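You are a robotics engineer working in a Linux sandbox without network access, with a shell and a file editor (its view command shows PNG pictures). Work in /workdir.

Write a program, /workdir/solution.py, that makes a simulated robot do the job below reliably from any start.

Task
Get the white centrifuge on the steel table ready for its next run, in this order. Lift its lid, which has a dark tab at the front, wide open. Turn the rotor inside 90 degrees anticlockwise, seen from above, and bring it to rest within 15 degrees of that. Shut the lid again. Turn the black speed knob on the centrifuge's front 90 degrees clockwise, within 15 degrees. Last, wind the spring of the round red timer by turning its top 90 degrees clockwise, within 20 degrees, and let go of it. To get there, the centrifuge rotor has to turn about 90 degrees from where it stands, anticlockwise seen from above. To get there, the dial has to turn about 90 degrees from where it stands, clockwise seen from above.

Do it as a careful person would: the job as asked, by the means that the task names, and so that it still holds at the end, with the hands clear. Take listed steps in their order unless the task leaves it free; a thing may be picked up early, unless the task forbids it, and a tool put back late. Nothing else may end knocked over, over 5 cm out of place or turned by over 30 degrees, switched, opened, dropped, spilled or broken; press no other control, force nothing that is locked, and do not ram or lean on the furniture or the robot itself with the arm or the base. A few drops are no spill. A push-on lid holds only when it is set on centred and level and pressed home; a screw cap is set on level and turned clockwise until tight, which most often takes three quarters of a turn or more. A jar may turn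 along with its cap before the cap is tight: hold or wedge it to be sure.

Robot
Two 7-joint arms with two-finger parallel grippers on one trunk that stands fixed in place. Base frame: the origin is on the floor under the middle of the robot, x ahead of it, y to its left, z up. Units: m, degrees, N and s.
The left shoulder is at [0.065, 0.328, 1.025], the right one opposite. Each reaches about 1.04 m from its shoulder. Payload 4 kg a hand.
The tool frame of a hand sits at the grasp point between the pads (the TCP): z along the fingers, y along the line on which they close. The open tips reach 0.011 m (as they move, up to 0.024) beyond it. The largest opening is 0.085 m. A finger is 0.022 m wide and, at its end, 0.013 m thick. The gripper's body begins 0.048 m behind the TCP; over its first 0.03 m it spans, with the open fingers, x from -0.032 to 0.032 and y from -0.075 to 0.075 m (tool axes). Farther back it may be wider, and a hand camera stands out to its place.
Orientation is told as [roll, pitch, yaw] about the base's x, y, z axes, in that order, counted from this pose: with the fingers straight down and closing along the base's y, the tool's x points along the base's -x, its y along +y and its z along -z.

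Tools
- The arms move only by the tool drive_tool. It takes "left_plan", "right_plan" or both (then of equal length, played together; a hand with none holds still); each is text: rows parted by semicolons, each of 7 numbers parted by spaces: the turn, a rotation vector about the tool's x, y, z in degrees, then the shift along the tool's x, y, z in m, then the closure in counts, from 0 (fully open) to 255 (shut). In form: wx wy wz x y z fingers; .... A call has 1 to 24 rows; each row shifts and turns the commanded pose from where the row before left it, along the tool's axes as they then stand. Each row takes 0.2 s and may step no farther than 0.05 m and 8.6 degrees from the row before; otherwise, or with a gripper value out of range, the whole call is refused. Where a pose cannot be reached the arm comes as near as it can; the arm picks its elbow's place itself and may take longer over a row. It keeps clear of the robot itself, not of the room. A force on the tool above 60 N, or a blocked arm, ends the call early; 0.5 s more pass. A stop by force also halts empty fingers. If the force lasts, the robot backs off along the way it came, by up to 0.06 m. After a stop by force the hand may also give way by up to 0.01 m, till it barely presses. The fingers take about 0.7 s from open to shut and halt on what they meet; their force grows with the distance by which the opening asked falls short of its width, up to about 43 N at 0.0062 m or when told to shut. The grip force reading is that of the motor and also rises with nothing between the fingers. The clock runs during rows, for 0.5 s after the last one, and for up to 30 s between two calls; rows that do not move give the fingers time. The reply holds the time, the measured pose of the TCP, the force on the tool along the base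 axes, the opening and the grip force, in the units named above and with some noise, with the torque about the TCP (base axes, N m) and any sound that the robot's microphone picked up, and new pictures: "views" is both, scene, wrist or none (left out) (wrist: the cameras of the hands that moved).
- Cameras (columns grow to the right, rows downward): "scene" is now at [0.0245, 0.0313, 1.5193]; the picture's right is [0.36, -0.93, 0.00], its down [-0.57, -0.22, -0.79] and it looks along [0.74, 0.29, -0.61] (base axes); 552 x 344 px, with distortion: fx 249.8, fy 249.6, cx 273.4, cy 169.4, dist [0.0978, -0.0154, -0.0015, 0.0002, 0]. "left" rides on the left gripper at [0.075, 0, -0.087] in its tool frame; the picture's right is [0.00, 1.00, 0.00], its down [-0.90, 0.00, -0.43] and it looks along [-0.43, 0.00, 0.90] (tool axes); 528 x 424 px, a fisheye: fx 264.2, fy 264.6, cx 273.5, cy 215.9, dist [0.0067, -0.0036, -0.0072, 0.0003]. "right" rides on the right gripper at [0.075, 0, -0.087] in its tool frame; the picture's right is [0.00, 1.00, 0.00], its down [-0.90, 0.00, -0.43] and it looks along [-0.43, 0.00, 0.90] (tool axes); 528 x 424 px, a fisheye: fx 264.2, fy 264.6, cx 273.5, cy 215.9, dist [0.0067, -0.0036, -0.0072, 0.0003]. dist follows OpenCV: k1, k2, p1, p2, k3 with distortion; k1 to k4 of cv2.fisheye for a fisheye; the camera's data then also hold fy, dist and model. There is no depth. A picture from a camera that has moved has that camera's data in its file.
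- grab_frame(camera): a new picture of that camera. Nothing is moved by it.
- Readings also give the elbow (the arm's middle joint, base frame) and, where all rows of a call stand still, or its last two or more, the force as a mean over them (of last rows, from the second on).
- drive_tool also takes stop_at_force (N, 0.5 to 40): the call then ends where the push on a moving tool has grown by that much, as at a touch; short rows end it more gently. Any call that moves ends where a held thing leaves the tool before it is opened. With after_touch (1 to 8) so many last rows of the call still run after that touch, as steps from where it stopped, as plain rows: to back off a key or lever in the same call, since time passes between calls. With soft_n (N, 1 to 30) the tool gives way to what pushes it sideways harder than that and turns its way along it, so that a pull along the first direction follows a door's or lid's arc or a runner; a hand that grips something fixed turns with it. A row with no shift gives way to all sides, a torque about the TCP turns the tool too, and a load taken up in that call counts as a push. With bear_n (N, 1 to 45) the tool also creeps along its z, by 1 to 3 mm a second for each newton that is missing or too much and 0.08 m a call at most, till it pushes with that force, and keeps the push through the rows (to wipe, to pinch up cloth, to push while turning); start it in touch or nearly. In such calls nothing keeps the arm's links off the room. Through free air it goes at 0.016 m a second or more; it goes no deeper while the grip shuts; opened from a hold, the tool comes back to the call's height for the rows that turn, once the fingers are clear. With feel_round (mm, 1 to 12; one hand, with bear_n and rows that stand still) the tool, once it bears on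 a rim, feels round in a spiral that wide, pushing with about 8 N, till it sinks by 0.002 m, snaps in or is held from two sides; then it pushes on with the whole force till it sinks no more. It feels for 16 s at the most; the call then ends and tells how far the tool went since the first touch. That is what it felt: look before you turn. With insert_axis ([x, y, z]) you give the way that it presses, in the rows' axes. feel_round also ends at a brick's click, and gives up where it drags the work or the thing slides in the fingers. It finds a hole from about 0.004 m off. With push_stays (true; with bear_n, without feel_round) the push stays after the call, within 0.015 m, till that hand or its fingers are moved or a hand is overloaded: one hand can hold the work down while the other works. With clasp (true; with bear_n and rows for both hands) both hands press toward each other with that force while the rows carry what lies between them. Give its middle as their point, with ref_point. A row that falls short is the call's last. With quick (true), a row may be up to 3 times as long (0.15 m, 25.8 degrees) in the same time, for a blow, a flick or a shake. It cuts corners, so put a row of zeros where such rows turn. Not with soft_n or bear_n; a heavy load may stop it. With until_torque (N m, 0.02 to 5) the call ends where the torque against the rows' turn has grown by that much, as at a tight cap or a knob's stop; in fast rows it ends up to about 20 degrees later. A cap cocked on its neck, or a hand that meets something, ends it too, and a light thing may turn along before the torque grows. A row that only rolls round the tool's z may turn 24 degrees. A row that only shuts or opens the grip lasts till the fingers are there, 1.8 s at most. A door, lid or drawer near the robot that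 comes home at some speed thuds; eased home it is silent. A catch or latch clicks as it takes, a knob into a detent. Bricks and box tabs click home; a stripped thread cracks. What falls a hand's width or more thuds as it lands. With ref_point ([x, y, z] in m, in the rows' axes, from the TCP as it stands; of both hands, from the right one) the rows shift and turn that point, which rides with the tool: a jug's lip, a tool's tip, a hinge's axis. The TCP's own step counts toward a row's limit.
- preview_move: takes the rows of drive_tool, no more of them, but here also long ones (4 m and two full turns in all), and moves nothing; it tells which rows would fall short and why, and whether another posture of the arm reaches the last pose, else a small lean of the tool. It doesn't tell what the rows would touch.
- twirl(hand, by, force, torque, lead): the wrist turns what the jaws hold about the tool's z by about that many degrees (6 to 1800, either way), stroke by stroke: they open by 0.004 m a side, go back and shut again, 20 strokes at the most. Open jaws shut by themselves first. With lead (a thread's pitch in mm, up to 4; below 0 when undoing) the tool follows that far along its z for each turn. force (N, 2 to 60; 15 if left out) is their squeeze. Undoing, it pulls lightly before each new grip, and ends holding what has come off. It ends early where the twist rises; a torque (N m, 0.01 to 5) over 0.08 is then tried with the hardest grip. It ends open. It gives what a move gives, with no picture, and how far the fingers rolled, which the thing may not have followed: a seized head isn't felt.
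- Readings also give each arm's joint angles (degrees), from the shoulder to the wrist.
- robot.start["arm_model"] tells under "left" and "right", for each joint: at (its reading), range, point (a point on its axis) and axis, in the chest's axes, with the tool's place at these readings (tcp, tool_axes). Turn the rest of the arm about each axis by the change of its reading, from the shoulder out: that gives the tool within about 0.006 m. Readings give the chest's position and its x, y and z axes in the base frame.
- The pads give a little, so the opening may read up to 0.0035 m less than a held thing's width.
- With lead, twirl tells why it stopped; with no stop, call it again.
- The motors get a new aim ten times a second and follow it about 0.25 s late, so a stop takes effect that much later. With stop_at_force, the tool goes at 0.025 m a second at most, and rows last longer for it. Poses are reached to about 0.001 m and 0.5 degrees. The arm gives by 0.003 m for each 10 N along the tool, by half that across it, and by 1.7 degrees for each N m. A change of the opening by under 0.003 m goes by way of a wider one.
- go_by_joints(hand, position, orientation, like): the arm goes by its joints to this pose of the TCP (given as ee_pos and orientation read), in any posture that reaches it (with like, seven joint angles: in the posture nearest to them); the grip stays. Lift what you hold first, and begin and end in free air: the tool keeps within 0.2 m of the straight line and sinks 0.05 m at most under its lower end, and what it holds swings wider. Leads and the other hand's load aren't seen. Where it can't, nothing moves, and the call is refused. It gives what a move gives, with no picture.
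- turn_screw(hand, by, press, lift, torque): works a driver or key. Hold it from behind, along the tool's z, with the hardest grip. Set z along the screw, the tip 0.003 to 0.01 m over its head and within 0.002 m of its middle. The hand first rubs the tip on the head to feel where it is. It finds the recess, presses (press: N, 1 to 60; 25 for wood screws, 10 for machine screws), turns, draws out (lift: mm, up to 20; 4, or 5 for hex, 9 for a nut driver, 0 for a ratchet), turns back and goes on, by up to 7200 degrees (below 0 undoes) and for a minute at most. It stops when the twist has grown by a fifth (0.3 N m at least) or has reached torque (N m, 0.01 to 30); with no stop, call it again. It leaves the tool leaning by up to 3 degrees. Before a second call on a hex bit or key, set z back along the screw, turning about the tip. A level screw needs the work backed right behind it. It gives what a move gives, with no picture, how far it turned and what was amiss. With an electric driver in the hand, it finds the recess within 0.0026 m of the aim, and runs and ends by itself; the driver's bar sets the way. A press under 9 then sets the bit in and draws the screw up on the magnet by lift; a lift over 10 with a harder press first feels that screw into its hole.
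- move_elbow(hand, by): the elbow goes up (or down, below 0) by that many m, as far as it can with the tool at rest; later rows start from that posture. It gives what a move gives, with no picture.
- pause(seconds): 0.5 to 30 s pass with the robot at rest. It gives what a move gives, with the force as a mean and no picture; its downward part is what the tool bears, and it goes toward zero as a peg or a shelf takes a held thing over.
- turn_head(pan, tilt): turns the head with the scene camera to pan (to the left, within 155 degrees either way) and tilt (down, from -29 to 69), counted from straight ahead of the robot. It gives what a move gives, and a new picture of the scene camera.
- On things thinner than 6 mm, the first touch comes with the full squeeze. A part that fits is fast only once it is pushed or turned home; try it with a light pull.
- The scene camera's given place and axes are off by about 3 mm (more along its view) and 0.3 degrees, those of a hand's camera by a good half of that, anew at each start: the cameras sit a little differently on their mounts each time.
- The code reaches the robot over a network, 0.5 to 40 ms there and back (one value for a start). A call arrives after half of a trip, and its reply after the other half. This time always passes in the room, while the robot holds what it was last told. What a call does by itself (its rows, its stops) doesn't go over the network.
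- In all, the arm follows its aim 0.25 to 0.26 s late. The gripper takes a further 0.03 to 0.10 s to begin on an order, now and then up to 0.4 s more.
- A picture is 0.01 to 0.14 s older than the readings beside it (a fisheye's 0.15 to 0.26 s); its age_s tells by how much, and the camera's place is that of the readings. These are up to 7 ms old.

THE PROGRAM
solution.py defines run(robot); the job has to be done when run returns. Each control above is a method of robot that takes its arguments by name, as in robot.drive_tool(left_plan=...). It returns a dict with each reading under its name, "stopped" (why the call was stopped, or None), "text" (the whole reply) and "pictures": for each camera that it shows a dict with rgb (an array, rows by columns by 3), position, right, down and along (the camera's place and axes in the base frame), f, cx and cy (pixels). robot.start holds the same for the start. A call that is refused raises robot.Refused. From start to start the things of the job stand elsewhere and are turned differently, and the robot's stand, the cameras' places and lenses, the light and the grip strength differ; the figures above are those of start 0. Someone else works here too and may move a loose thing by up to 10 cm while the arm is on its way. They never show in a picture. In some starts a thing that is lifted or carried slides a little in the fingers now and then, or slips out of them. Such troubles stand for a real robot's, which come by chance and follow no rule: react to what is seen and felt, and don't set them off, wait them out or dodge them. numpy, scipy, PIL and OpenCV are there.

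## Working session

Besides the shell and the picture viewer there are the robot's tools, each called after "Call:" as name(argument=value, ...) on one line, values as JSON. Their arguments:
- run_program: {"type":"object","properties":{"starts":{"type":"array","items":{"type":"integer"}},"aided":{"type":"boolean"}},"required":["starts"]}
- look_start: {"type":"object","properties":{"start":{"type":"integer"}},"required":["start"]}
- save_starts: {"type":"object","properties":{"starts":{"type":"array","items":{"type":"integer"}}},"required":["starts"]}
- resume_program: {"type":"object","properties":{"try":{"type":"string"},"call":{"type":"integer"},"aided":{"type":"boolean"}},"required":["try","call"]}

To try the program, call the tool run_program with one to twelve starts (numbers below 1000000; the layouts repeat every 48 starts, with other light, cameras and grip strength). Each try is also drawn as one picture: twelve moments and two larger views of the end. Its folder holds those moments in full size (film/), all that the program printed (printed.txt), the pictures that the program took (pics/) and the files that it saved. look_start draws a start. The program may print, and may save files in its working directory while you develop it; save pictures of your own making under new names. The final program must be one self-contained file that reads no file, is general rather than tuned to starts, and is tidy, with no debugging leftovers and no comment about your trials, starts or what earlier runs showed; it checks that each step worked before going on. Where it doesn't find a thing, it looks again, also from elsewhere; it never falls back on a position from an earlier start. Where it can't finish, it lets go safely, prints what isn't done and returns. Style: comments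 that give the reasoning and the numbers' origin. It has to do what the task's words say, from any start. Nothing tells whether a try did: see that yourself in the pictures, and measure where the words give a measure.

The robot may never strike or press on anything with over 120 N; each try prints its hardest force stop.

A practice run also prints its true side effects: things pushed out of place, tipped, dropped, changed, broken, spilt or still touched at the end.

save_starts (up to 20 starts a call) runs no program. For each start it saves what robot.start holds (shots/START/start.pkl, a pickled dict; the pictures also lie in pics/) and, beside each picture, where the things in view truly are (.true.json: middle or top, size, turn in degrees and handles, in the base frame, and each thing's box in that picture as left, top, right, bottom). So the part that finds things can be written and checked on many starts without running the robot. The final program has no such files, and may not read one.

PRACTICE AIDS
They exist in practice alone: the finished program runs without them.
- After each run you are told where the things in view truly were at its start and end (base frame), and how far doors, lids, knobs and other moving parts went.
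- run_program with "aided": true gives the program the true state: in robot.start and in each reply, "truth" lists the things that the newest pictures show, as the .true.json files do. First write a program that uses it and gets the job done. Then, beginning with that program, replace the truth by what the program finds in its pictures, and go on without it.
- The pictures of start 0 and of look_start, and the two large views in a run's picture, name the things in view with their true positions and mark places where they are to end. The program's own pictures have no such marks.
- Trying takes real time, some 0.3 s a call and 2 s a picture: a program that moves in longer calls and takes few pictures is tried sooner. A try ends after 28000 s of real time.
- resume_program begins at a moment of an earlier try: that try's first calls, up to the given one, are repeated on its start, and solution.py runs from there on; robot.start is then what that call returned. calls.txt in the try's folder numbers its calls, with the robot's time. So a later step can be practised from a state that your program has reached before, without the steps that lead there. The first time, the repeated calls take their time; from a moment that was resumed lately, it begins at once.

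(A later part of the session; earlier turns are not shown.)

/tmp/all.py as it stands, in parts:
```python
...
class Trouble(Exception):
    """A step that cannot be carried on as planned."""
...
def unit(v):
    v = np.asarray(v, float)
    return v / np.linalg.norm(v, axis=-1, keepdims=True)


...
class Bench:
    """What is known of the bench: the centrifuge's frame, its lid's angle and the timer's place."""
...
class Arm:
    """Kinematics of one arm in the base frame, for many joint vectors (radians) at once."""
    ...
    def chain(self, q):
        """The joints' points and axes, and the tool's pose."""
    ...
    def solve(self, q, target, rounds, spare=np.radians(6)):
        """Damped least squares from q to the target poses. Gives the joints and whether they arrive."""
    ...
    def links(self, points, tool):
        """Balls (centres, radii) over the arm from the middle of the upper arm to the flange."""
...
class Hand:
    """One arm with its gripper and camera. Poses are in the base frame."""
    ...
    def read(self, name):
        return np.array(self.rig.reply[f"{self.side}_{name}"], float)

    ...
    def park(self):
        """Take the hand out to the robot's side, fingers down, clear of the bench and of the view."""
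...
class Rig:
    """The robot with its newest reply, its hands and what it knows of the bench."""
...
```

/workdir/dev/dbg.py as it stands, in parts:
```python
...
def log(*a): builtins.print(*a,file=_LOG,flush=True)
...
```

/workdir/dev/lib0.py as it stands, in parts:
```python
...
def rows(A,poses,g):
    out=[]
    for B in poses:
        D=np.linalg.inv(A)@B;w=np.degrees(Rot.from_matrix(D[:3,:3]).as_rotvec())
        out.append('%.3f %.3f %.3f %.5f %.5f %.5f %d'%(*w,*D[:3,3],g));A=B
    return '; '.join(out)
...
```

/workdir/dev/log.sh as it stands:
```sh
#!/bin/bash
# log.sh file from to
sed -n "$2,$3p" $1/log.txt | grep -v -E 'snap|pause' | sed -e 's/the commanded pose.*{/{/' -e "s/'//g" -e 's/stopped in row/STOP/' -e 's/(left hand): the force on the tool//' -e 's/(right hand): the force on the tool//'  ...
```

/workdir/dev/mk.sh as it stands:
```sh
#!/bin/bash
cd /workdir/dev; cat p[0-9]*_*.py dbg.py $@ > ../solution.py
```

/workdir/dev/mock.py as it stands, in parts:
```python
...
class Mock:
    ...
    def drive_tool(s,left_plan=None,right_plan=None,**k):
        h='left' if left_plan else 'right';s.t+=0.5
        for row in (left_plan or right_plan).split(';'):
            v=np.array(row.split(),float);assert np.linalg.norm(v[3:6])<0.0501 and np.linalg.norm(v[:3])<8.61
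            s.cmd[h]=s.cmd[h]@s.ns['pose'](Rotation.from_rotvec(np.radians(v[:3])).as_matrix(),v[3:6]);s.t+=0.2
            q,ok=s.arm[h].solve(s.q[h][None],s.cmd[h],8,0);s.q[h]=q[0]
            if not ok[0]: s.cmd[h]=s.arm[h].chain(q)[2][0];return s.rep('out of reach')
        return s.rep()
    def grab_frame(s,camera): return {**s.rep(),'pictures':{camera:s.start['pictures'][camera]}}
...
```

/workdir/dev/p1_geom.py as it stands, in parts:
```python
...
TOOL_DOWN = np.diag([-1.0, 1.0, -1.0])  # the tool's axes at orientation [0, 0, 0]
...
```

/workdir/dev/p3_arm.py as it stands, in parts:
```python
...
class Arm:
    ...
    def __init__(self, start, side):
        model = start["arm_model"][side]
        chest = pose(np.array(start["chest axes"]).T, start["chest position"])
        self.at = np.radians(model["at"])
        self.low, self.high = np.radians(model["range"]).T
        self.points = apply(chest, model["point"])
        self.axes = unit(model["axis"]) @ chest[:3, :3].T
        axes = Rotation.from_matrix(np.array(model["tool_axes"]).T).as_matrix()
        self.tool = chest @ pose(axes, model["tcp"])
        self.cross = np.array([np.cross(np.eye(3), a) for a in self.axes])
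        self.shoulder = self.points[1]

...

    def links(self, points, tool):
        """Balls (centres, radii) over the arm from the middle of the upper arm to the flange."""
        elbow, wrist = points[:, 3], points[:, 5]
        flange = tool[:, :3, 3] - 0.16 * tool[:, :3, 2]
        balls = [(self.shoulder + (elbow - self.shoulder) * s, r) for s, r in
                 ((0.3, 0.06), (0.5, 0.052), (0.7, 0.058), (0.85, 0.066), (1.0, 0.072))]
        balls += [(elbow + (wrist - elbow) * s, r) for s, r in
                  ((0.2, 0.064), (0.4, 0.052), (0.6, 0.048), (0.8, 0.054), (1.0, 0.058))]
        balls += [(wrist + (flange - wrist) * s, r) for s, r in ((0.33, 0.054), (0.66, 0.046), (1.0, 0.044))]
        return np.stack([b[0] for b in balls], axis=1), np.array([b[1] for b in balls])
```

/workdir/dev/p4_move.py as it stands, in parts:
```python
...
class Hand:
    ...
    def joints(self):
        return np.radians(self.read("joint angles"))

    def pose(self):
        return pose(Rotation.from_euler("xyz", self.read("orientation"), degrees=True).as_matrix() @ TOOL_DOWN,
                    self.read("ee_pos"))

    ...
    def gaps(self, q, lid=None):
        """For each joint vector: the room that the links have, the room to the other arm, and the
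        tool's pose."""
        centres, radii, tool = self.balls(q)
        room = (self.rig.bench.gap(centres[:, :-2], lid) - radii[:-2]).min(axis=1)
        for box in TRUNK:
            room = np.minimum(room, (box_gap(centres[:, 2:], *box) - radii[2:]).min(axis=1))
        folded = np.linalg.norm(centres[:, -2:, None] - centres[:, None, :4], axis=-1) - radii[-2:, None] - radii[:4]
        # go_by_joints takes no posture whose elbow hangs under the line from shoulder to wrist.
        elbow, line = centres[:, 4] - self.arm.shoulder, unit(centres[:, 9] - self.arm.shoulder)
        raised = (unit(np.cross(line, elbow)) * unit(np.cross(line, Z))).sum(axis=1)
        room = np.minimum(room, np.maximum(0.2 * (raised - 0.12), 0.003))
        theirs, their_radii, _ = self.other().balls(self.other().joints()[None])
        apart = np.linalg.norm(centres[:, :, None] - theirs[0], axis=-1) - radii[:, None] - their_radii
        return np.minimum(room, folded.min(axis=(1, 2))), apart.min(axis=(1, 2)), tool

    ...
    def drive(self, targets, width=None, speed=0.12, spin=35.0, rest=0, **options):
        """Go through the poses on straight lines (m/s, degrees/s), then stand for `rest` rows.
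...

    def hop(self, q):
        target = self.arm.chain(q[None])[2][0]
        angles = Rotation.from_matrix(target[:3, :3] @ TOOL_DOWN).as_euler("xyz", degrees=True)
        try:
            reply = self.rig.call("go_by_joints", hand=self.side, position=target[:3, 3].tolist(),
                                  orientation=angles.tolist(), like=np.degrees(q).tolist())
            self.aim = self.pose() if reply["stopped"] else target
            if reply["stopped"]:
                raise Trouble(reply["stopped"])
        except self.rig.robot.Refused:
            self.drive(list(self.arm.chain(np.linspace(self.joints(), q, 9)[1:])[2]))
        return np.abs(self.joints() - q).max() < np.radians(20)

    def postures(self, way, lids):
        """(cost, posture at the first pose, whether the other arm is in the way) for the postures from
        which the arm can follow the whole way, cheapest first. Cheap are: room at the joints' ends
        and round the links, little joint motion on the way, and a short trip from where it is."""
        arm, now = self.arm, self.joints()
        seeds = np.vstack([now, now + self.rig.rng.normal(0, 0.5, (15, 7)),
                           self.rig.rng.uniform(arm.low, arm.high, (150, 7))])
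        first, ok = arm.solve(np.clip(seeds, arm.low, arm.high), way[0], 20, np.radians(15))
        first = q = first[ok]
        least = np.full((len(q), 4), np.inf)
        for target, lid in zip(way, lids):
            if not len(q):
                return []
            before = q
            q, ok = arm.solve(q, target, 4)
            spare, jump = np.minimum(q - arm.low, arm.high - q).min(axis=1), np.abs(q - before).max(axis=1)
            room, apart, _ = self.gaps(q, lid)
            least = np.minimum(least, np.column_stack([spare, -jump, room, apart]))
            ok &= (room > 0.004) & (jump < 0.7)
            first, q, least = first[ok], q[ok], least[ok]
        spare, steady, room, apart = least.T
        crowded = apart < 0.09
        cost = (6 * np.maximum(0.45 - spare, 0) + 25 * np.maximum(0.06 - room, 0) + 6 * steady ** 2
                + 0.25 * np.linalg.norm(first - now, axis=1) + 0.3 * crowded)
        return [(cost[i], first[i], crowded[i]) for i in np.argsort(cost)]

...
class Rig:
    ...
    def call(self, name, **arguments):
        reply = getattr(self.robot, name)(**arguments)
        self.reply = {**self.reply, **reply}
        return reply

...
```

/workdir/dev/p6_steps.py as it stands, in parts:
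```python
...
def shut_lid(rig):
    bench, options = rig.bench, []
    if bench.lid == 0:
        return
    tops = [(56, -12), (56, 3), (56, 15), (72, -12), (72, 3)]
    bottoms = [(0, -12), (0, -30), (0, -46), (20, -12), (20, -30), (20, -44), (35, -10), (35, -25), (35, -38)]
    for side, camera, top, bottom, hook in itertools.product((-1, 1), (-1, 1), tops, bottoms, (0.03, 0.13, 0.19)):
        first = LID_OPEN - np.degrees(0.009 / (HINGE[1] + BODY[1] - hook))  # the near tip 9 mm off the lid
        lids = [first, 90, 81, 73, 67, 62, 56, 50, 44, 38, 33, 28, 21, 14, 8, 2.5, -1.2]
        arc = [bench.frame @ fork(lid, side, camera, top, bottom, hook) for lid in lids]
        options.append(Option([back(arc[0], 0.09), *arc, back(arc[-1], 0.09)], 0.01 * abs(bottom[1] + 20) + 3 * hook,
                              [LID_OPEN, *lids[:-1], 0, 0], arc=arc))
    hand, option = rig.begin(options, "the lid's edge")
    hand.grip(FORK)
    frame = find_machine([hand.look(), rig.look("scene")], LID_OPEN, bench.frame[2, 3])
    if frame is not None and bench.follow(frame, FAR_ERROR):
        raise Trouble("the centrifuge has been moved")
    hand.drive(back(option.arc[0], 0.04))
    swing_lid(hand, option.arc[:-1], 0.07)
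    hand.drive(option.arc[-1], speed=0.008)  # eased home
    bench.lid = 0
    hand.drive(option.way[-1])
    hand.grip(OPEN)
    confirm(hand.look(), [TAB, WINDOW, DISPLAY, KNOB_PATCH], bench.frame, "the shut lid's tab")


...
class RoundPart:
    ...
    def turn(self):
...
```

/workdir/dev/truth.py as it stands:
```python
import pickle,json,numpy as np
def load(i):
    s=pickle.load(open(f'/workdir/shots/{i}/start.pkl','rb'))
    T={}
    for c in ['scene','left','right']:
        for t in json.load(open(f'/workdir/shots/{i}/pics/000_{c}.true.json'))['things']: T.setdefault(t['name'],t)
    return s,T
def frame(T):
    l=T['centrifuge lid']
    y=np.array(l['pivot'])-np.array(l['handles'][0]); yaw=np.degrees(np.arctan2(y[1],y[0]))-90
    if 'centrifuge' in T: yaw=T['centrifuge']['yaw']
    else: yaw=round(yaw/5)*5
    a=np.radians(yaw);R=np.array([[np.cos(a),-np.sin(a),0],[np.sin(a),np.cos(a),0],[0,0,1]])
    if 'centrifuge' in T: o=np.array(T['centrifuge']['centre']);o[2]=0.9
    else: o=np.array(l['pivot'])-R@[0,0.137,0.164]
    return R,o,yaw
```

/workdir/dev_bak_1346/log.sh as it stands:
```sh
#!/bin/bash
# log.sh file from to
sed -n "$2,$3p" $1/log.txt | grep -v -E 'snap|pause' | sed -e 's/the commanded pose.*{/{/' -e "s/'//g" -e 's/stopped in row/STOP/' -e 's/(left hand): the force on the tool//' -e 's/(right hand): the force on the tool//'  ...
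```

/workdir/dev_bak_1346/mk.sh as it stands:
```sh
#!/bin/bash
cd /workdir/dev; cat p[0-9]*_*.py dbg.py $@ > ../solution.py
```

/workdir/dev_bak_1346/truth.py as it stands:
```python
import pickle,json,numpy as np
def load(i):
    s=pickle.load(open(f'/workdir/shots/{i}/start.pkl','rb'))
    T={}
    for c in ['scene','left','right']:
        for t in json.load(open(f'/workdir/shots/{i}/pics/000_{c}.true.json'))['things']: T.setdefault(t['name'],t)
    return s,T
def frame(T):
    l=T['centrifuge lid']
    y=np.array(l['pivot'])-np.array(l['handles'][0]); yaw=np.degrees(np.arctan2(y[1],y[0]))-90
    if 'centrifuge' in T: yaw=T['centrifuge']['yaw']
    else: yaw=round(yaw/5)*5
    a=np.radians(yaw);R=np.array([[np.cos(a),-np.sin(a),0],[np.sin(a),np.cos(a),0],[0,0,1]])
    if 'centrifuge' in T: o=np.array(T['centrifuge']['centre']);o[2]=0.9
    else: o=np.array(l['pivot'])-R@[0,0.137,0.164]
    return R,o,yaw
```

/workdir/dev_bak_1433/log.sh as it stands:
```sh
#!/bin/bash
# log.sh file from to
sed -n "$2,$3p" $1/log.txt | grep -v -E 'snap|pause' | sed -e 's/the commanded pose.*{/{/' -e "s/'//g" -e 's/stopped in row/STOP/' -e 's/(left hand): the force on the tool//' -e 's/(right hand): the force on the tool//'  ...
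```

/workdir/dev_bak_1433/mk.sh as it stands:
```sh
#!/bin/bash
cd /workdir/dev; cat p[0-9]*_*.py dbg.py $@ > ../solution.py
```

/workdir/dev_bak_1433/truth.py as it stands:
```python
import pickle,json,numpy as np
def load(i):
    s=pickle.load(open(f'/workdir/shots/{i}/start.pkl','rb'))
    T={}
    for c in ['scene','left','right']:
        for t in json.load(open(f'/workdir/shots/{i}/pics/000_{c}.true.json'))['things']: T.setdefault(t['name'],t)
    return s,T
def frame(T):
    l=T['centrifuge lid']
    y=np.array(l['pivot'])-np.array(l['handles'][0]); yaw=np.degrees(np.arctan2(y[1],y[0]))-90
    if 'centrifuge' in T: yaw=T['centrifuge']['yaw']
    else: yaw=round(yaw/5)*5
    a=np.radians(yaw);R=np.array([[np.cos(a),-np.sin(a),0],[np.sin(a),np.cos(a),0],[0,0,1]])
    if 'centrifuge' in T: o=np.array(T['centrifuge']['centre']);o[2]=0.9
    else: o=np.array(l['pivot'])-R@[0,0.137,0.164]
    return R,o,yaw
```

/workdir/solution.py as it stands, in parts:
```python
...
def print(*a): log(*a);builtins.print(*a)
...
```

```bash
cd /workdir/dev && a=$(grep -n "PLAN the lid's edge" ../runs/035_start161/log.txt | head -1 | cut -d: -f1); ./log.sh ../runs/035_start161 $((a-9)) $((a+16)) 200; echo; a=$(grep -n "dq58" ../runs/035_start146/log.txt | head -1 | cut -d: -f1); ./log.sh ../runs/035_start146 $((a-8)) $((a+10)) 200; grep -l thud ../runs/0{28,29,32,33,34,35}_*/log.txt
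```

```text
#68 go l t104 [-237.2   67.9  314.3] F [0.3 0.3 1.1] M [0.04 0.02 0.01] w45.6 g0 [-37, 36, -55, 48, 16, 73, -147] dq4 
#69 go l t106 [-312.9  183.9  276.3] F [-0.6  0.2 -0.1] M [ 0.02 -0.03 -0.03] w45.6 g0 [-44, 47, -61, 56, 24, 40, -136] dq5 
#70 go l t108 [-386.4  234.4  282.8] F [ 0.4 -1.2  0. ] M [0.02 0.02 0.01] w45.6 g0 [-52, 60, -71, 64, 41, 8, -131] dq3 
REFUSED go_by_joints it found no way there; nothing moved
#71 dr l t110 [-462.9  203.9  326.9] F [ 0.4  0.2 -0.4] M [0.02 0.01 0.04] w45.6 g0 [-59, 70, -74, 73, 46, -26, -120]  
#72 go l t112 [-348.7  214.   379.6] F [-0.3  0.8  0. ] M [0.01 0.01 0.01] w45.6 g0 [-45, 61, -47, 65, 65, -52, -103] dq0 
#73 go l t114 [-176.5  141.9  386.5] F [0.5 0.2 0.1] M [-0.02  0.04  0.01] w45.6 g0 [-31, 51, -17, 58, 84, -78, -87] dq0 
#74 preview every row is in reach
#75 dr l t115 [-177.   142.2  386.2] F [ 0.1 -0.5  0.1] M [-0.02 -0.02 -0.01] w45.6 g0 [-31, 51, -17, 58, 84, -78, -88]  
PLAN the lids edge left [array([0.8 , 0.54, 0.26]), array([ 0.  ,  0.69, -0.72])] 540 options 1.8s cost 0.3
#76 dr l t116 [-177.2  142.2  386.2] F [ 0.8 -0.3 -0.3] M [-0.02  0.01  0.  ] w65.8 g0 [-31, 51, -17, 58, 84, -78, -88]  
follow [-3.4 -0.5 -1.6] 0.21 0.03
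#80 dr l t119 [-136.8  169.1  398.8] F [ 0.1 -0.3  0.4] M [-0.01 -0.    0.  ] w65.8 g0 [-26, 52, -17, 53, 83, -73, -90]  
#81 dr l t121 [-104.7  190.8  408.4] F [ 0.  -0.9 -0.3] M [ 0.01  0.   -0.01] w65.8 g0 [-22, 53, -17, 48, 83, -69, -92]  
#82 dr l t127 [-102.7  -35.1  392.6] F [ 0.4 -2.  -1.3] M [-0.03  0.01 -0.05] w65.8 g0 [-29, 6, -14, 117, 60, -57, 10]  
#83 dr l t132 [   0.2 -137.2  206.7] F [-0.2 -2.7 -1.6] M [-0.07 -0.04  0.06] w65.8 g2 [-26, 6, -67, 109, 50, 43, 21]  
#84 dr l t135 [   0.5 -135.9  186.6] F [ 0.1 -0.4  0.4] M [ 0.01  0.   -0.04] w65.5 g0 [-22, 8, -65, 112, 56, 42, 14]  heard: thud 
#85 dr l t137 [   0.8 -197.9  251.8] F [-0.7  1.3  0.6] M [-0.02  0.02  0.01] w65.5 g0 [-21, -12, -52, 109, 19, 42, 47]  
#86 dr l t138 [   0.7 -197.8  251.8] F [-0.7  0.1  0. ] M [ 0.02  0.01 -0.02] w85.1 g0 [-21, -12, -52, 109, 19, 42, 47]  
#89 go l t143 [  27.4 -229.2  176.7] F [ 0.7 -0.1  0.3] M [-0.02 -0.03  0.02] w85.1 g0 [-12, 2, -62, 109, 35, 54, 61] dq4 
#90 go l t144 [  33.1 -233.3  159.3] F [-0.1 -0.1 -0.7] M [ 0.01 -0.01  0.  ] w85.1 g0 [-3, 7, -57, 109, 40, 58, 68] dq1 

#92 dr l t152 [-65.  -49.3 382.8] F [-0.8 -0.8 -0.4] M [-0.04  0.02  0.01] w65.2 g0 [-78, -18, -83, 102, 139, -7, -100]  
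#93 dr l t157 [  -1.9 -154.1  213.2] F [ 1.3 -1.6 -1.9] M [-0.04 -0.   -0.01] w65.2 g0 [-84, -62, -79, 98, 126, -31, -99]  
#94 dr l t160 [  -1.5 -156.4  193. ] F [-0.3  0.1  0.7] M [0.01 0.01 0.01] w65.2 g0 [-83, -63, -81, 100, 124, -28, -97]  
#95 dr l t163 [ -46.3 -223.2  230.3] F [0.2 0.9 0.3] M [0.02 0.01 0.01] w65.2 g0 [-76, -75, -59, 102, 116, -51, -92]  
#96 dr l t164 [ -45.3 -224.3  230.5] F [ 0.2 -0.2  0.1] M [-0.02  0.02  0.03] w85.3 g0 [-76, -75, -59, 101, 116, -51, -92]  
PLAN park left
#99 go l t175 [-197.3    6.8  646.6] F [-0.2 -0.8 -0.2] M [0.03 0.01 0.  ] w85.3 g0 [-56, -8, -76, 92, 110, 48, -82] dq58 
#100 go l t178 [-526.   151.8  515.2] F [ 0.8 -0.1  0.6] M [-0.06  0.03 -0.02] w85.3 g0 [-66, -4, -58, 89, 75, 66, -93] dq6 
#101 go l t180 [-716.    60.   348.2] F [ 0.7 -0.7 -0.5] M [-0.04 -0.03  0.01] w85.3 g0 [-82, -2, -45, 85, 38, 81, -103] dq6 
#102 go l t183 [-709.   -39.1  279.9] F [-0.4 -0.2 -0.2] M [-0.01  0.01  0.04] w85.3 g0 [-96, 1, -28, 81, 1, 98, -113] dq10 
#103 go r t186 [ 400.4 -846.1  385.7] F [ 0.7 -0.4  1. ] M [-0.    0.04 -0.02] w85.0 g0 [84, -2, 120, 79, 31, 64, 120] dq6 
#104 go r t188 [ 469.3 -699.4  538.2] F [ 0.5 -0.2 -1.1] M [0.04 0.01 0.02] w85.0 g0 [70, 8, 102, 85, 52, 27, 106] dq1 
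#105 go r t191 [ 425.3 -426.5  520.2] F [ 0.9 -0.5 -0.5] M [-0.01 -0.01 -0.03] w85.0 g0 [64, 18, 91, 90, 74, -8, 92] dq0 
#106 go r t193 [ 274.4 -258.7  284.1] F [ 0.1 -1.2  0.5] M [-0.04  0.02 -0.02] w85.0 g0 [56, 25, 76, 97, 96, -40, 80] dq3 
#107 go r t195 [  50.7 -217.1  105. ] F [ 1.3 -0.9  0. ] M [-0.01  0.03  0.01] w85.0 g0 [51, 36, 61, 96, 104, -69, 73] dq4 
#108 preview every row is in reach
#109 dr r t196 [  51.2 -217.   105.3] F [-0.1  1.8  0.3] M [-0.01 -0.01 -0.01] w85.0 g0 [51, 36, 61, 96, 104, -69, 73]  
../runs/035_start161/log.txt
```

```bash
cd /workdir/runs && sed -n '99,101p' 035_start146/calls.txt | cut -c1-400; sed -n '82,87p' 035_start161/calls.txt | cut -c1-300; grep -E "dq[2-9][0-9]|dq1[0-9][0-9]" 0{28,29,32,33,34,35}_*/log.txt | cut -c1-200; grep -c REFUSED 0{28,29,32,33,34,35}_*/log.txt | grep -v ":0"
```

```text
99 175.1 s go_by_joints
100 177.6 s go_by_joints
101 180.2 s go_by_joints
82 126.6 s drive_tool
83 131.9 s drive_tool
84 135.1 s drive_tool
85 136.6 s drive_tool
86 137.5 s drive_tool
87 138.5 s pause
028_start48/log.txt:#67 go l t114 [-172.4  180.7  502.3] F [-0.   0.1 -1.4] M [0.01 0.01 0.  ] w44.5 g0 [-27, 1, -14, 94, -101, 9, -66] dq29 
028_start48/log.txt:#68 go l t116 [-168.9  165.4  472.4] F [-0.1  0.4  0. ] M [-0.04  0.02 -0.06] w44.5 g0 [-30, 2, -12, 96, -92, 21, -78] dq24 
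028_start48/log.txt:#69 go l t118 [-170.2  153.6  450.1] F [-0.9  0.2 -0.3] M [ 0.02  0.02 -0.04] w44.5 g0 [-31, 2, -10, 97, -88, 28, -84] dq24 
028_start48/log.txt:#70 go l t120 [-175.2  138.7  427.3] F [0.6 1.  0.8] M [ 0.03  0.01 -0.02] w44.5 g0 [-33, 2, -9, 98, -83, 35, -91] dq25 
028_start48/log.txt:#71 go l t122 [-175.   138.8  427.4] F [ 0.4 -1.   0.6] M [0.01 0.03 0.01] w44.5 g0 [-33, 2, -9, 98, -83, 35, -91] dq25 
028_start48/log.txt:#72 go l t124 [-175.   138.8  427.4] F [ 0.4 -0.2 -0.4] M [ 0.02  0.04 -0.03] w44.5 g0 [-33, 2, -9, 98, -83, 35, -91] dq25 
028_start78/log.txt:#62 go r t101 [380.7  58.4 545.4] F [-0.2  0.7 -0.7] M [ 0.02 -0.   -0.01] w85.1 g0 [-16, 18, -21, 72, -85, 52, -97] dq62 
028_start78/log.txt:#64 go r t106 [162.5 124.8 406. ] F [-0.  -0.2  0.9] M [ 0.01 -0.01  0.02] w85.1 g0 [2, 40, -40, 69, -103, 22, -62] dq68 
032_start73/log.txt:#87 go r t154 [ 242.6 -237.6  186.9] F [-0.1  0.3  0.3] M [-0.    0.01  0.02] w45.1 g0 [-76, 1, 1, 110, 139, -62, 87] dq22 
035_start146/log.txt:#99 go l t175 [-197.3    6.8  646.6] F [-0.2 -0.8 -0.2] M [0.03 0.01 0.  ] w85.3 g0 [-56, -8, -76, 92, 110, 48, -82] dq58 
028_start77/log.txt:1
029_start62/log.txt:1
035_start161/log.txt:1
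035_start173/log.txt:1
```

View /workdir/runs/035_start161/film.png

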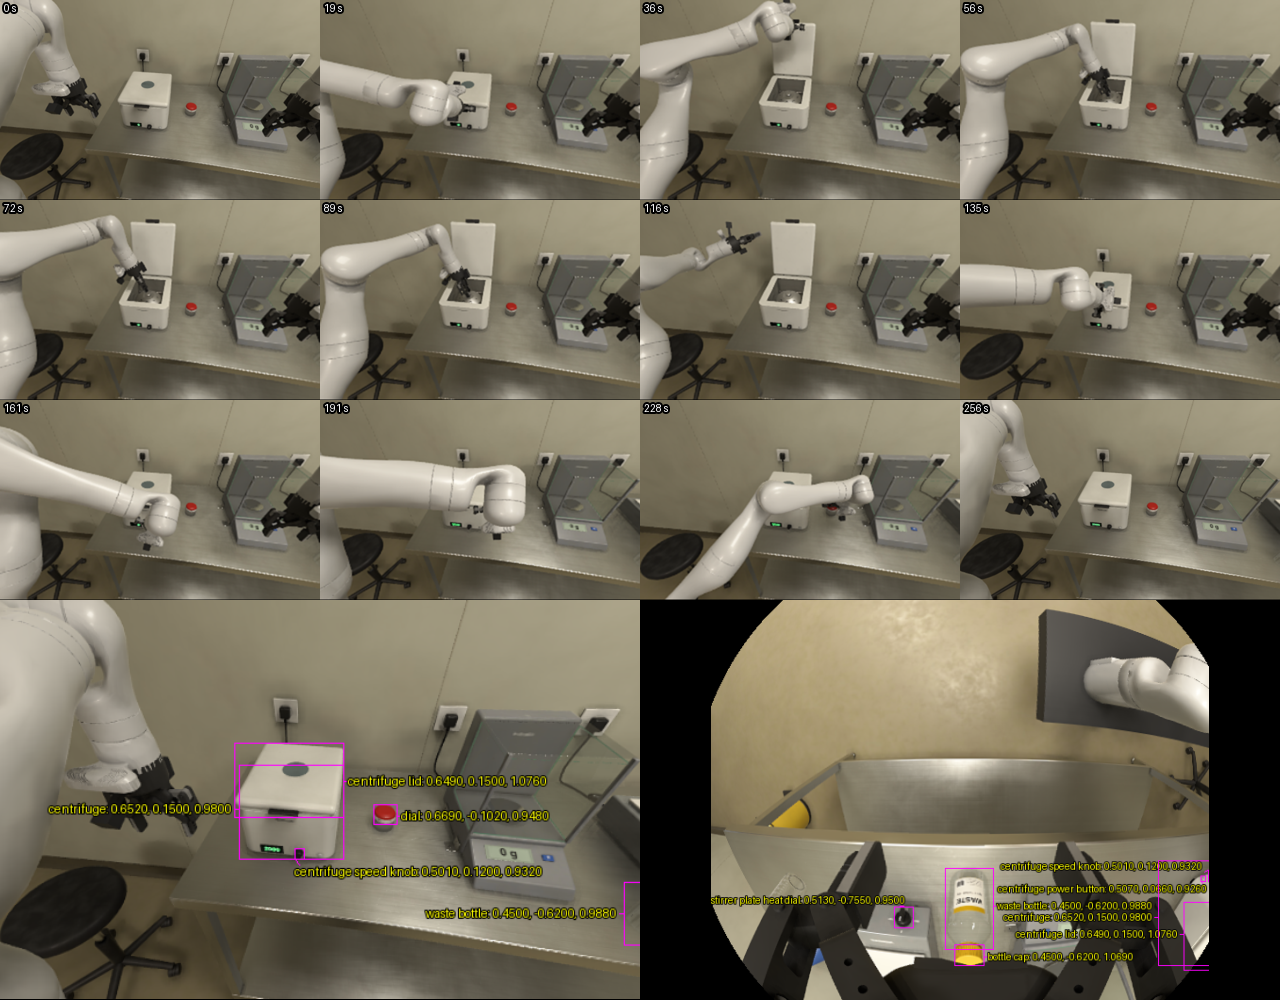

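```bash
cd /workdir/dev && cat > e14.py <<'E'
def run(robot):
    st=dict(robot.start)
    R=Rotation.from_euler("xyz",st["left_orientation"],degrees=True).as_matrix()@TOOL_DOWN
    d=R.T@np.array([0,0,-0.002])
    r=robot.grab_frame(camera="scene")
    for k in range(11):
        lid=[t['now'] for t in r.get('truth',[]) if t['name']=='centrifuge lid']
        print(k,lid,r.get('left_ee_pos'),r.get('left_contact_force'),r.get('left_grip_width'),[l for l in r['text'].split('\n') if 'heard' in l])
        r=robot.drive_tool(left_plan="0 0 0 %.5f %.5f %.5f 60"%tuple(d),views="both")
E
cat p1_geom.py e14.py > ../solution.py
```

```text
(no output)
```

Call:
resume_program(try="035_start161", call=83, aided=true)

```text
start 161: the program ran to its end; ended at 140 s after 12 calls; force stops 0; side effects: none; picture: runs/036_start161/film.png
truly, at the start (base frame, m): centrifuge lid middle [0.649, 0.15, 1.076], turned to -0.0 degrees (shut 0.0, open 100.0); centrifuge speed knob middle [0.501, 0.12, 0.932], turned to 0.0 degrees (shut 0.0, open 270.0); dial middle [0.666, -0.096, 0.948], turned to 0.0 degrees (shut 0.0, open 355.0); lab balance tare button middle [0.551, -0.46, 0.961], slid to -0.0 (shut 0.0, open 0.002); bottle cap middle [0.45, -0.62, 1.069], turned -90.0 degrees; balance pan middle [0.671, -0.4, 0.993], turned -90.0 degrees; waste bottle middle [0.45, -0.62, 0.988], turned -90.0 degrees; lab balance side door middle [0.67, -0.501, 1.092], slid to 0.0 (shut 0.0, open 0.108); centrifuge power button middle [0.507, 0.066, 0.926], slid to -0.0 (shut 0.0, open 0.002); centrifuge middle [0.652, 0.15, 0.98], turned -90.0 degrees; lab timer middle [0.666, -0.096, 0.917], turned 29.0 degrees
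truly, at the end (base frame, m): centrifuge lid middle [0.649, 0.15, 1.076], turned to -0.0 degrees (shut 0.0, open 100.0); centrifuge speed knob middle [0.501, 0.12, 0.932], turned to 0.0 degrees (shut 0.0, open 270.0); dial middle [0.666, -0.096, 0.948], turned to 0.0 degrees (shut 0.0, open 355.0); centrifuge middle [0.652, 0.15, 0.98], turned -90.0 degrees; centrifuge power button middle [0.507, 0.066, 0.926], slid to -0.0 (shut 0.0, open 0.002); lab balance tare button middle [0.551, -0.46, 0.961], slid to -0.0 (shut 0.0, open 0.002); bottle cap middle [0.45, -0.62, 1.069], turned -90.0 degrees; balance pan middle [0.671, -0.4, 0.993], turned -90.0 degrees; waste bottle middle [0.45, -0.62, 0.988], turned -90.0 degrees; lab timer middle [0.666, -0.096, 0.917], turned 29.0 degrees; lab balance side door middle [0.67, -0.501, 1.092], slid to 0.0 (shut 0.0, open 0.108); centrifuge cord middle [0.92, 0.224, 0.943]
truly, parts that move: centrifuge lid turns from 0 (shut) to 100 (open) degrees: -0 at the start, -0 to 100 on the way, -0 at the end; centrifuge speed knob turns from 0 (shut) to 270 (open) degrees: 0 at the start, 0 to 0 on the way, 0 at the end; dial turns from 0 (shut) to 355 (open) degrees: 0 at the start, 0 to 0 on the way, 0 at the end; lab balance tare button slides from 0 (shut) to 2 (open) mm: -0 at the start, -0 to -0 on the way, -0 at the end; lab balance side door slides from 0 (shut) to 108 (open) mm: 0 at the start, 0 to 0 on the way, 0 at the end; centrifuge power button slides from 0 (shut) to 2 (open) mm: -0 at the start, -0 to -0 on the way, -0 at the end
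0 [2.1] None None None []
1 [1.8] [0.5148, 0.1523, 1.1043] [-3.0, -0.6, -1.7] 0.0655 []
2 [1.4] [0.5153, 0.1526, 1.1023] [-4.7, 0.0, -1.4] 0.0655 []
3 [1.2] [0.5151, 0.1526, 1.1007] [-3.6, -1.4, -1.8] 0.0655 []
4 [0.8] [0.5152, 0.1526, 1.0989] [-2.9, 0.0, -1.3] 0.0652 []
5 [0.4] [0.5149, 0.1526, 1.0968] [-3.3, 1.6, -1.6] 0.0657 []
6 [0.0] [0.5148, 0.1526, 1.0948] [-1.5, -0.2, -1.4] 0.0653 []
7 [-0.0] [0.515, 0.1525, 1.0942] [-0.5, -0.6, 0.0] 0.0645 []
8 [-0.0] [0.515, 0.1526, 1.0915] [-0.1, 0.7, -0.8] 0.0645 []
9 [-0.0] [0.515, 0.1523, 1.0895] [-0.1, -0.5, -0.6] 0.0645 []
10 [-0.0] [0.5148, 0.1524, 1.0871] [-1.0, 0.0, 0.5] 0.0645 []
```

```bash
cd /workdir/dev && cat mock.py | head -50; cat > /tmp/chk.py <<'E'
import pickle,glob,re,sys
exec(''.join(open(f).read() for f in sorted(glob.glob('/workdir/dev/p[0-9]_*.py'))))
st=pickle.load(open(sorted(glob.glob('/workdir/shots/*/start.pkl'))[0],'rb'))
np.set_printoptions(suppress=True,precision=2,linewidth=200)
def raised(A,q):
    p,_,t=A.chain(np.radians(np.array(q,float))[None]);c,_=A.links(p,t)
    e,l=c[:,4]-A.shoulder,unit(c[:,9]-A.shoulder)
    return (unit(np.cross(l,e))*unit(np.cross(l,Z))).sum(axis=1)[0]
A=Arm(st,'left')
q0=[-76,-75,-59,101,116,-51,-92];q1=[-56,-8,-76,92,110,48,-82]
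print(raised(A,q0),raised(A,q1))
T=A.chain(np.radians([q1]))[2][0]
rng=np.random.default_rng(0)
q,ok=A.solve(np.radians(q0)+rng.normal(0,.4,(400,7)),T,30)
q=np.degrees(q[ok]);m=(np.abs(q-q0).max(1)<45)&(np.abs(np.abs(q-q1).max(1)-58)<2)
for r in q[m][:8]: print(r.round(),raised(A,r))
# distribution of raised over all accepted hops
R=[]
for f in glob.glob('/workdir/runs/03[2345]_*/log.txt'):
    for l in open(f):
        m=re.match(r'#\d+ go (\w).*?g\d+ (\[.*?\]) dq(\d+)',l)
        if m: R.append((raised(Arm(st,'left' if m.group(1)=='l' else 'right'),eval(m.group(2))),int(m.group(3))))
R=np.array(R);R=R[np.argsort(R[:,0])];print(len(R));print(R[:25].T)
E
python3 /tmp/chk.py
```

```text
import sys,pickle,json,copy,numpy as np
sys.path.insert(0,'/workdir/dev')
from truth import load
from scipy.spatial.transform import Rotation
class Mock:
    class Refused(Exception): pass
    def __init__(s,i,ns):
        s.start,T=load(i);s.ns=ns;s.start['truth']=list(T.values())
        s.arm={h:ns['Arm'](s.start,h) for h in('left','right')};s.q={h:np.radians(s.start[h+'_joint angles']) for h in s.arm}
        s.cmd={h:s.arm[h].chain(s.q[h][None])[2][0] for h in s.arm};s.r={k:v for k,v in s.start.items() if k not in('truth','pictures')};s.t=0
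    def rep(s,text=''):
        r=dict(s.r);r['text']=text;r['time_s']=s.t
        for h in s.arm:
            M=s.arm[h].chain(s.q[h][None])[2][0]
            r[h+'_ee_pos']=M[:3,3];r[h+'_orientation']=Rotation.from_matrix(M[:3,:3]@np.diag([-1,1,-1])).as_euler('xyz',degrees=True);r[h+'_joint angles']=np.degrees(s.q[h])
        return r
    def go_by_joints(s,hand,position,orientation,like):
        s.q[hand]=np.radians(like);s.cmd[hand]=s.arm[hand].chain(s.q[hand][None])[2][0];s.t+=2.5;return s.rep()
    def drive_tool(s,left_plan=None,right_plan=None,**k):
        h='left' if left_plan else 'right';s.t+=0.5
        for row in (left_plan or right_plan).split(';'):
            v=np.array(row.split(),float);assert np.linalg.norm(v[3:6])<0.0501 and np.linalg.norm(v[:3])<8.61
            s.cmd[h]=s.cmd[h]@s.ns['pose'](Rotation.from_rotvec(np.radians(v[:3])).as_matrix(),v[3:6]);s.t+=0.2
            q,ok=s.arm[h].solve(s.q[h][None],s.cmd[h],8,0);s.q[h]=q[0]
            if not ok[0]: s.cmd[h]=s.arm[h].chain(q)[2][0];return s.rep('out of reach')
        return s.rep()
    def grab_frame(s,camera): return {**s.rep(),'pictures':{camera:s.start['pictures'][camera]}}
    def preview_move(s,**k): return {'text':'every row is in reach','stopped':None}
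    def pause(s,seconds): return s.rep()
    def turn_head(s,**k): return s.grab_frame('scene')
def sol(f='/workdir/solution.py'):
    ns={'__name__':'sol'};exec(compile(open(f).read(),f,'exec'),ns);return ns
-0.23978638168769553 0.9675640781486438
[-92. -47. -52.  92.  84.  -8. -98.] 0.10765107292343895
[-92. -47. -52.  92.  84.  -8. -98.] 0.10820704605969916
[ -94.  -48.  -50.   92.   84.  -11. -100.] 0.05295880019570348
[ -94.  -48.  -50.   92.   84.  -11. -100.] 0.04601604745852017
[ -94.  -48.  -50.   92.   84.  -11. -100.] 0.05481539351971698
[-92. -46. -52.  92.  84.  -8. -98.] 0.11212755955296749
[-92. -47. -52.  92.  84.  -9. -98.] 0.10425851640274908
[-92. -46. -52.  92.  84.  -8. -98.] 0.11073545694457188
1098
[[0.3  0.31 0.32 0.32 0.32 0.32 0.32 0.32 0.32 0.32 0.32 0.32 0.32 0.32 0.32 0.32 0.32 0.34 0.35 0.35 0.35 0.35 0.38 0.4  0.41]
 [0.   0.   0.   0.   0.   0.   0.   0.   0.   0.   0.   0.   0.   0.   0.   0.   0.   0.   1.   1.   1.   1.   1.   1.   0.  ]]
```

```bash
cd /workdir/dev && python3 - <<'E'
def sub(f,a,b):
    s=open(f).read();assert s.count(a)==1,(f,a,s.count(a));open(f,'w').write(s.replace(a,b))
sub('p3_arm.py','''    def links(self, points, tool):''','''    def elbow_lift(self, elbow, wrist):
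        """Above 0 where go_by_joints takes the posture: with the elbow at least 7 degrees up from level,
        round the line from shoulder to wrist."""
        line = unit(wrist - self.shoulder)
        return (unit(np.cross(line, elbow - self.shoulder)) * unit(np.cross(line, Z))).sum(axis=-1) - 0.12

    def links(self, points, tool):''')
sub('p4_move.py','''        # go_by_joints takes no posture whose elbow hangs under the line from shoulder to wrist.
        elbow, line = centres[:, 4] - self.arm.shoulder, unit(centres[:, 9] - self.arm.shoulder)
        raised = (unit(np.cross(line, elbow)) * unit(np.cross(line, Z))).sum(axis=1)
        room = np.minimum(room, np.maximum(0.2 * (raised - 0.12), 0.003))
''','''        # A low elbow counts as a want of room, though never as a touch.
        room = np.minimum(room, np.maximum(0.2 * self.arm.elbow_lift(centres[:, 4], centres[:, 9]), 0.003))
''')
s=open('p4_move.py').read()
a=s.index('    def hop(self, q):');b=s.index('    def postures(')
s=s[:a]+'''    def hop(self, q):
        """A short move by the joints or, where go_by_joints will not have it, the same move by rows.
        Gives whether the arm has ended in that posture."""
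        points, _, tools = self.arm.chain(np.linspace(self.joints(), q, 9)[1:])
        angles = Rotation.from_matrix(tools[-1, :3, :3] @ TOOL_DOWN).as_euler("xyz", degrees=True)
        reply = None
        if self.arm.elbow_lift(points[-1, 3], points[-1, 5]) > 0.02:
            with contextlib.suppress(self.rig.robot.Refused):
                reply = self.rig.call("go_by_joints", hand=self.side, position=tools[-1, :3, 3].tolist(),
                                      orientation=angles.tolist(), like=np.degrees(q).tolist())
        if reply is None:
            self.drive(list(tools))
        elif reply["stopped"]:
            self.aim = self.pose()
            raise Trouble(reply["stopped"])
        else:
            self.aim = tools[-1]
        return np.abs(self.joints() - q).max() < np.radians(20)

'''+s[b:]
open('p4_move.py','w').write(s)
sub('p6_steps.py','speed=0.008)  # eased home','speed=0.005)  # eased home')
E
./mk.sh
```

```text
(no output)
```

Call:
run_program(starts=[146,161])

```text
start 146: the program ran to its end; ended at 293 s after 180 calls; force stops 0; side effects: none; picture: runs/037_start146/film.png
truly, at the start (base frame, m): centrifuge lid middle [0.707, 0.141, 1.076], turned to -0.0 degrees (shut 0.0, open 100.0); centrifuge speed knob middle [0.623, 0.015, 0.932], turned to 0.0 degrees (shut 0.0, open 270.0); dial middle [0.479, 0.049, 0.948], turned to 0.0 degrees (shut 0.0, open 355.0); lab timer middle [0.479, 0.049, 0.917], turned 127.0 degrees; centrifuge middle [0.709, 0.143, 0.98], turned -45.0 degrees
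truly, at the end (base frame, m): centrifuge lid middle [0.707, 0.141, 1.076], turned to -0.0 degrees (shut 0.0, open 100.0); centrifuge speed knob middle [0.623, 0.015, 0.932], turned to 89.6 degrees (shut 0.0, open 270.0); dial middle [0.481, 0.051, 0.948], turned to 89.9 degrees (shut 0.0, open 355.0)
truly, parts that move: centrifuge lid turns from 0 (shut) to 100 (open) degrees: -0 at the start, -0 to 100 on the way, -0 at the end; centrifuge speed knob turns from 0 (shut) to 270 (open) degrees: 0 at the start, 0 to 89.6 on the way, 89.6 at the end; dial turns from 0 (shut) to 355 (open) degrees: 0 at the start, 0 to 92.6 on the way, 89.9 at the end; centrifuge power button slides from 0 (shut) to 2 (open) mm: -0 at the start, -0 to -0 on the way, -0 at the end; centrifuge rotor turns from 0 (shut) to 180 (open) degrees: -0 at the start, -0 to 89.8 on the way, 89.8 at the end; lab balance tare button slides from 0 (shut) to 2 (open) mm: -0 at the start, -0 to -0 on the way, -0 at the end
Done: rotor 90 degrees anticlockwise, speed knob 91 and timer 94 degrees clockwise, lid shut.

start 161: the program ran to its end; ended at 259 s after 170 calls; force stops 0; side effects: none; picture: runs/037_start161/film.png
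truly, at the start (base frame, m): centrifuge lid middle [0.649, 0.15, 1.076], turned to -0.0 degrees (shut 0.0, open 100.0); centrifuge speed knob middle [0.501, 0.12, 0.932], turned to 0.0 degrees (shut 0.0, open 270.0); dial middle [0.666, -0.096, 0.948], turned to 0.0 degrees (shut 0.0, open 355.0); lab balance tare button middle [0.551, -0.46, 0.961], slid to -0.0 (shut 0.0, open 0.002); bottle cap middle [0.45, -0.62, 1.069], turned -90.0 degrees; balance pan middle [0.671, -0.4, 0.993], turned -90.0 degrees; waste bottle middle [0.45, -0.62, 0.988], turned -90.0 degrees; lab balance side door middle [0.67, -0.501, 1.092], slid to 0.0 (shut 0.0, open 0.108); centrifuge power button middle [0.507, 0.066, 0.926], slid to -0.0 (shut 0.0, open 0.002); centrifuge middle [0.652, 0.15, 0.98], turned -90.0 degrees; lab timer middle [0.666, -0.096, 0.917], turned 29.0 degrees
truly, at the end (base frame, m): centrifuge lid middle [0.649, 0.15, 1.076], turned to -0.0 degrees (shut 0.0, open 100.0); centrifuge speed knob middle [0.501, 0.12, 0.932], turned to 89.8 degrees (shut 0.0, open 270.0); dial middle [0.669, -0.103, 0.948], turned to 87.6 degrees (shut 0.0, open 355.0); bottle cap middle [0.45, -0.62, 1.069], turned -90.0 degrees; waste bottle middle [0.45, -0.62, 0.988], turned -90.0 degrees; centrifuge power button middle [0.507, 0.066, 0.926], slid to -0.0 (shut 0.0, open 0.002); centrifuge middle [0.652, 0.15, 0.98], turned -90.0 degrees; stirrer plate heat dial middle [0.513, -0.755, 0.95], turned to 270.0 degrees (shut 270.0, open 0.0)
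truly, parts that move: centrifuge lid turns from 0 (shut) to 100 (open) degrees: -0 at the start, -0 to 100 on the way, -0 at the end; centrifuge speed knob turns from 0 (shut) to 270 (open) degrees: 0 at the start, 0 to 89.8 on the way, 89.8 at the end; dial turns from 0 (shut) to 355 (open) degrees: 0 at the start, 0 to 90 on the way, 87.6 at the end; lab balance tare button slides from 0 (shut) to 2 (open) mm: -0 at the start, -0 to -0 on the way, -0 at the end; lab balance side door slides from 0 (shut) to 108 (open) mm: 0 at the start, 0 to 0 on the way, 0 at the end; centrifuge power button slides from 0 (shut) to 2 (open) mm: -0 at the start, -0 to -0 on the way, -0 at the end; centrifuge rotor turns from 0 (shut) to 180 (open) degrees: -0 at the start, -0 to 91 on the way, 91 at the end; stirrer plate heat dial turns from 270 (shut) to 0 (open) degrees: 270 at the start, 270 to 270 on the way, 270 at the end
Done: rotor 91 degrees anticlockwise, speed knob 89 and timer 94 degrees clockwise, lid shut.
```

```bash
cd /workdir/dev && python3 sum.py 037; a=$(grep -n "PLAN park" ../runs/037_start146/log.txt | head -1 | cut -d: -f1); ./log.sh ../runs/037_start146 $((a-4)) $((a+12)) 160
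```

```text
146
     2N tabL 4N rotorL(22,180,1) 6N 23/23,22/23,22/22,22/22 edgeL 2N knobR(53,-16,-1) 6N 30/32,30/30,30/30 timerR(45,280,1) 11N 31/32,31/31,32/32
    dq11
161
     1N tabL 1N rotorL(22,200,1) 5N 22/23,22/23,22/22,22/22 edgeL 5N knobL(58,-16,-1) 5N 30/31,30/29,30/29 timerL(38,180,1) 10N 31/33,31/32,30/31
    REFUSED go_by_joints it found no way there; nothing moved
    dq12
sed: invalid option -- '3'
Usage: sed [OPTION]... {script-only-if-no-other-script} [input-file]...

  -n, --quiet, --silent
                 suppress automatic printing of pattern space
      --debug
                 annotate program execution
  -e script, --expression=script
                 add the script to the commands to be executed
  -f script-file, --file=script-file
                 add the contents of script-file to the commands to be executed
  --follow-symlinks
                 follow symlinks when processing in place
  -i[SUFFIX], --in-place[=SUFFIX]
                 edit files in place (makes backup if SUFFIX supplied)
  -l N, --line-length=N
                 specify the desired line-wrap length for the 'l' command
  --posix
                 disable all GNU extensions.
  -E, -r, --regexp-extended
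                 use extended regular expressions in the script
                 (for portability use POSIX -E).
  -s, --separate
                 consider files as separate rather than as a single,
                 continuous long stream.
      --sandbox
                 operate in sandbox mode (disable e/r/w commands).
  -u, --unbuffered
                 load minimal amounts of data from the input files and flush
                 the output buffers more often
  -z, --null-data
                 separate lines by NUL characters
      --help     display this help and exit
      --version  output version information and exit

If no -e, --expression, -f, or --file option is given, then the first
non-option argument is taken as the sed script to interpret.  All
remaining arguments are names of input files; if no input files are
specified, then the standard input is read.

GNU sed home page: <https://www.gnu.org/software/sed/>.
General help using GNU software: <https://www.gnu.org/gethelp/>.
```

```bash
cd /workdir/dev && ls ../shots | head -60 | tr '\n' ' '; cat > e15.py <<'E'
def run(robot):
    st=pickle.load(open('/workdir/shots/2/start.pkl','rb')) if False else None
    robot.start.setdefault('arm_model',ARM)
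    rig=Rig(robot)
    rig.bench=Bench(pose(turn(Z,-45)[:3,:3],[0.709,0.143,0.9]));rig.bench.timer=np.array([0.479,0.049,0.9])
    rig.hands[0].park()
    print(np.degrees(rig.hands[0].joints()).round(),rig.hands[0].pose()[:3,3])
E
python3 - <<'E'
import pickle,glob
st=pickle.load(open(sorted(glob.glob('/workdir/shots/*/start.pkl'))[0],'rb'))
import json
open('/workdir/dev/e15.py','a').write('\nARM='+repr(json.loads(json.dumps(st['arm_model'],default=lambda a:a.tolist())))+'\n')
E
./mk.sh e15.py
cat > fault2.py <<'E'
_once=set()
def once(k):
    if k in _once: return False
    _once.add(k);log('FAULT',k);return True
_fv=first_views
def first_views(rig):
    for k,p in enumerate(_fv(rig)):
        if k>=SKIP(rig): yield p
def SKIP(rig): return 3 if rig.robot.start['head pan, tilt'][0]>10 else 4 if rig.robot.start['head pan, tilt'][0]<-10 else 2
_dr=Hand.drive
def _d2(s,targets,*a,**k):
    if k.get('spin')==25 and once('swing%.2f'%k['speed']):
        _dr(s,targets[:len(targets)//2],*a,**k);s.aim=s.pose();raise Trouble('injected stop')
    return _dr(s,targets,*a,**k)
Hand.drive=_d2
_lt=locate_timer;_nt=Rig.note_timer
def locate_timer(rig):
    if once('lost timer'):
        rig.bench.timer=None
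        _hv=hand_view
        def hv(rig,tools):
            Rig.note_timer=_nt;return _hv(rig,tools)
        globals()['hand_view']=hv
        Rig.note_timer=lambda s,p:None
    _lt(rig)
E
```

```text
0 1 10 11 12 13 14 15 16 17 18 19 2 20 21 22 23 24 25 26 27 28 29 3 30 31 32 33 34 35 4 5 6 7 8 9 
```

Call:
resume_program(try="035_start146", call=98)

```text
start 146: the program ran to its end; ended at 176 s after 5 calls; force stops 0; side effects: none; picture: runs/038_start146/film.png
truly, at the start (base frame, m): centrifuge lid middle [0.707, 0.141, 1.076], turned to -0.0 degrees (shut 0.0, open 100.0); centrifuge speed knob middle [0.623, 0.015, 0.932], turned to 0.0 degrees (shut 0.0, open 270.0); dial middle [0.479, 0.049, 0.948], turned to 0.0 degrees (shut 0.0, open 355.0); lab timer middle [0.479, 0.049, 0.917], turned 127.0 degrees; centrifuge middle [0.709, 0.143, 0.98], turned -45.0 degrees
truly, at the end (base frame, m): centrifuge lid middle [0.707, 0.141, 1.076], turned to -0.0 degrees (shut 0.0, open 100.0); centrifuge speed knob middle [0.623, 0.015, 0.932], turned to 0.0 degrees (shut 0.0, open 270.0); dial middle [0.479, 0.049, 0.948], turned to 0.0 degrees (shut 0.0, open 355.0)
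truly, parts that move: centrifuge lid turns from 0 (shut) to 100 (open) degrees: -0 at the start, -0 to 100 on the way, -0 at the end; centrifuge speed knob turns from 0 (shut) to 270 (open) degrees: 0 at the start, 0 to 0 on the way, 0 at the end; dial turns from 0 (shut) to 355 (open) degrees: 0 at the start, 0 to 0 on the way, 0 at the end; centrifuge power button slides from 0 (shut) to 2 (open) mm: -0 at the start, -0 to -0 on the way, -0 at the end
[ -86.    1.  -18.   81.    0.   98. -112.] [0.1797 0.6198 1.1798]
```

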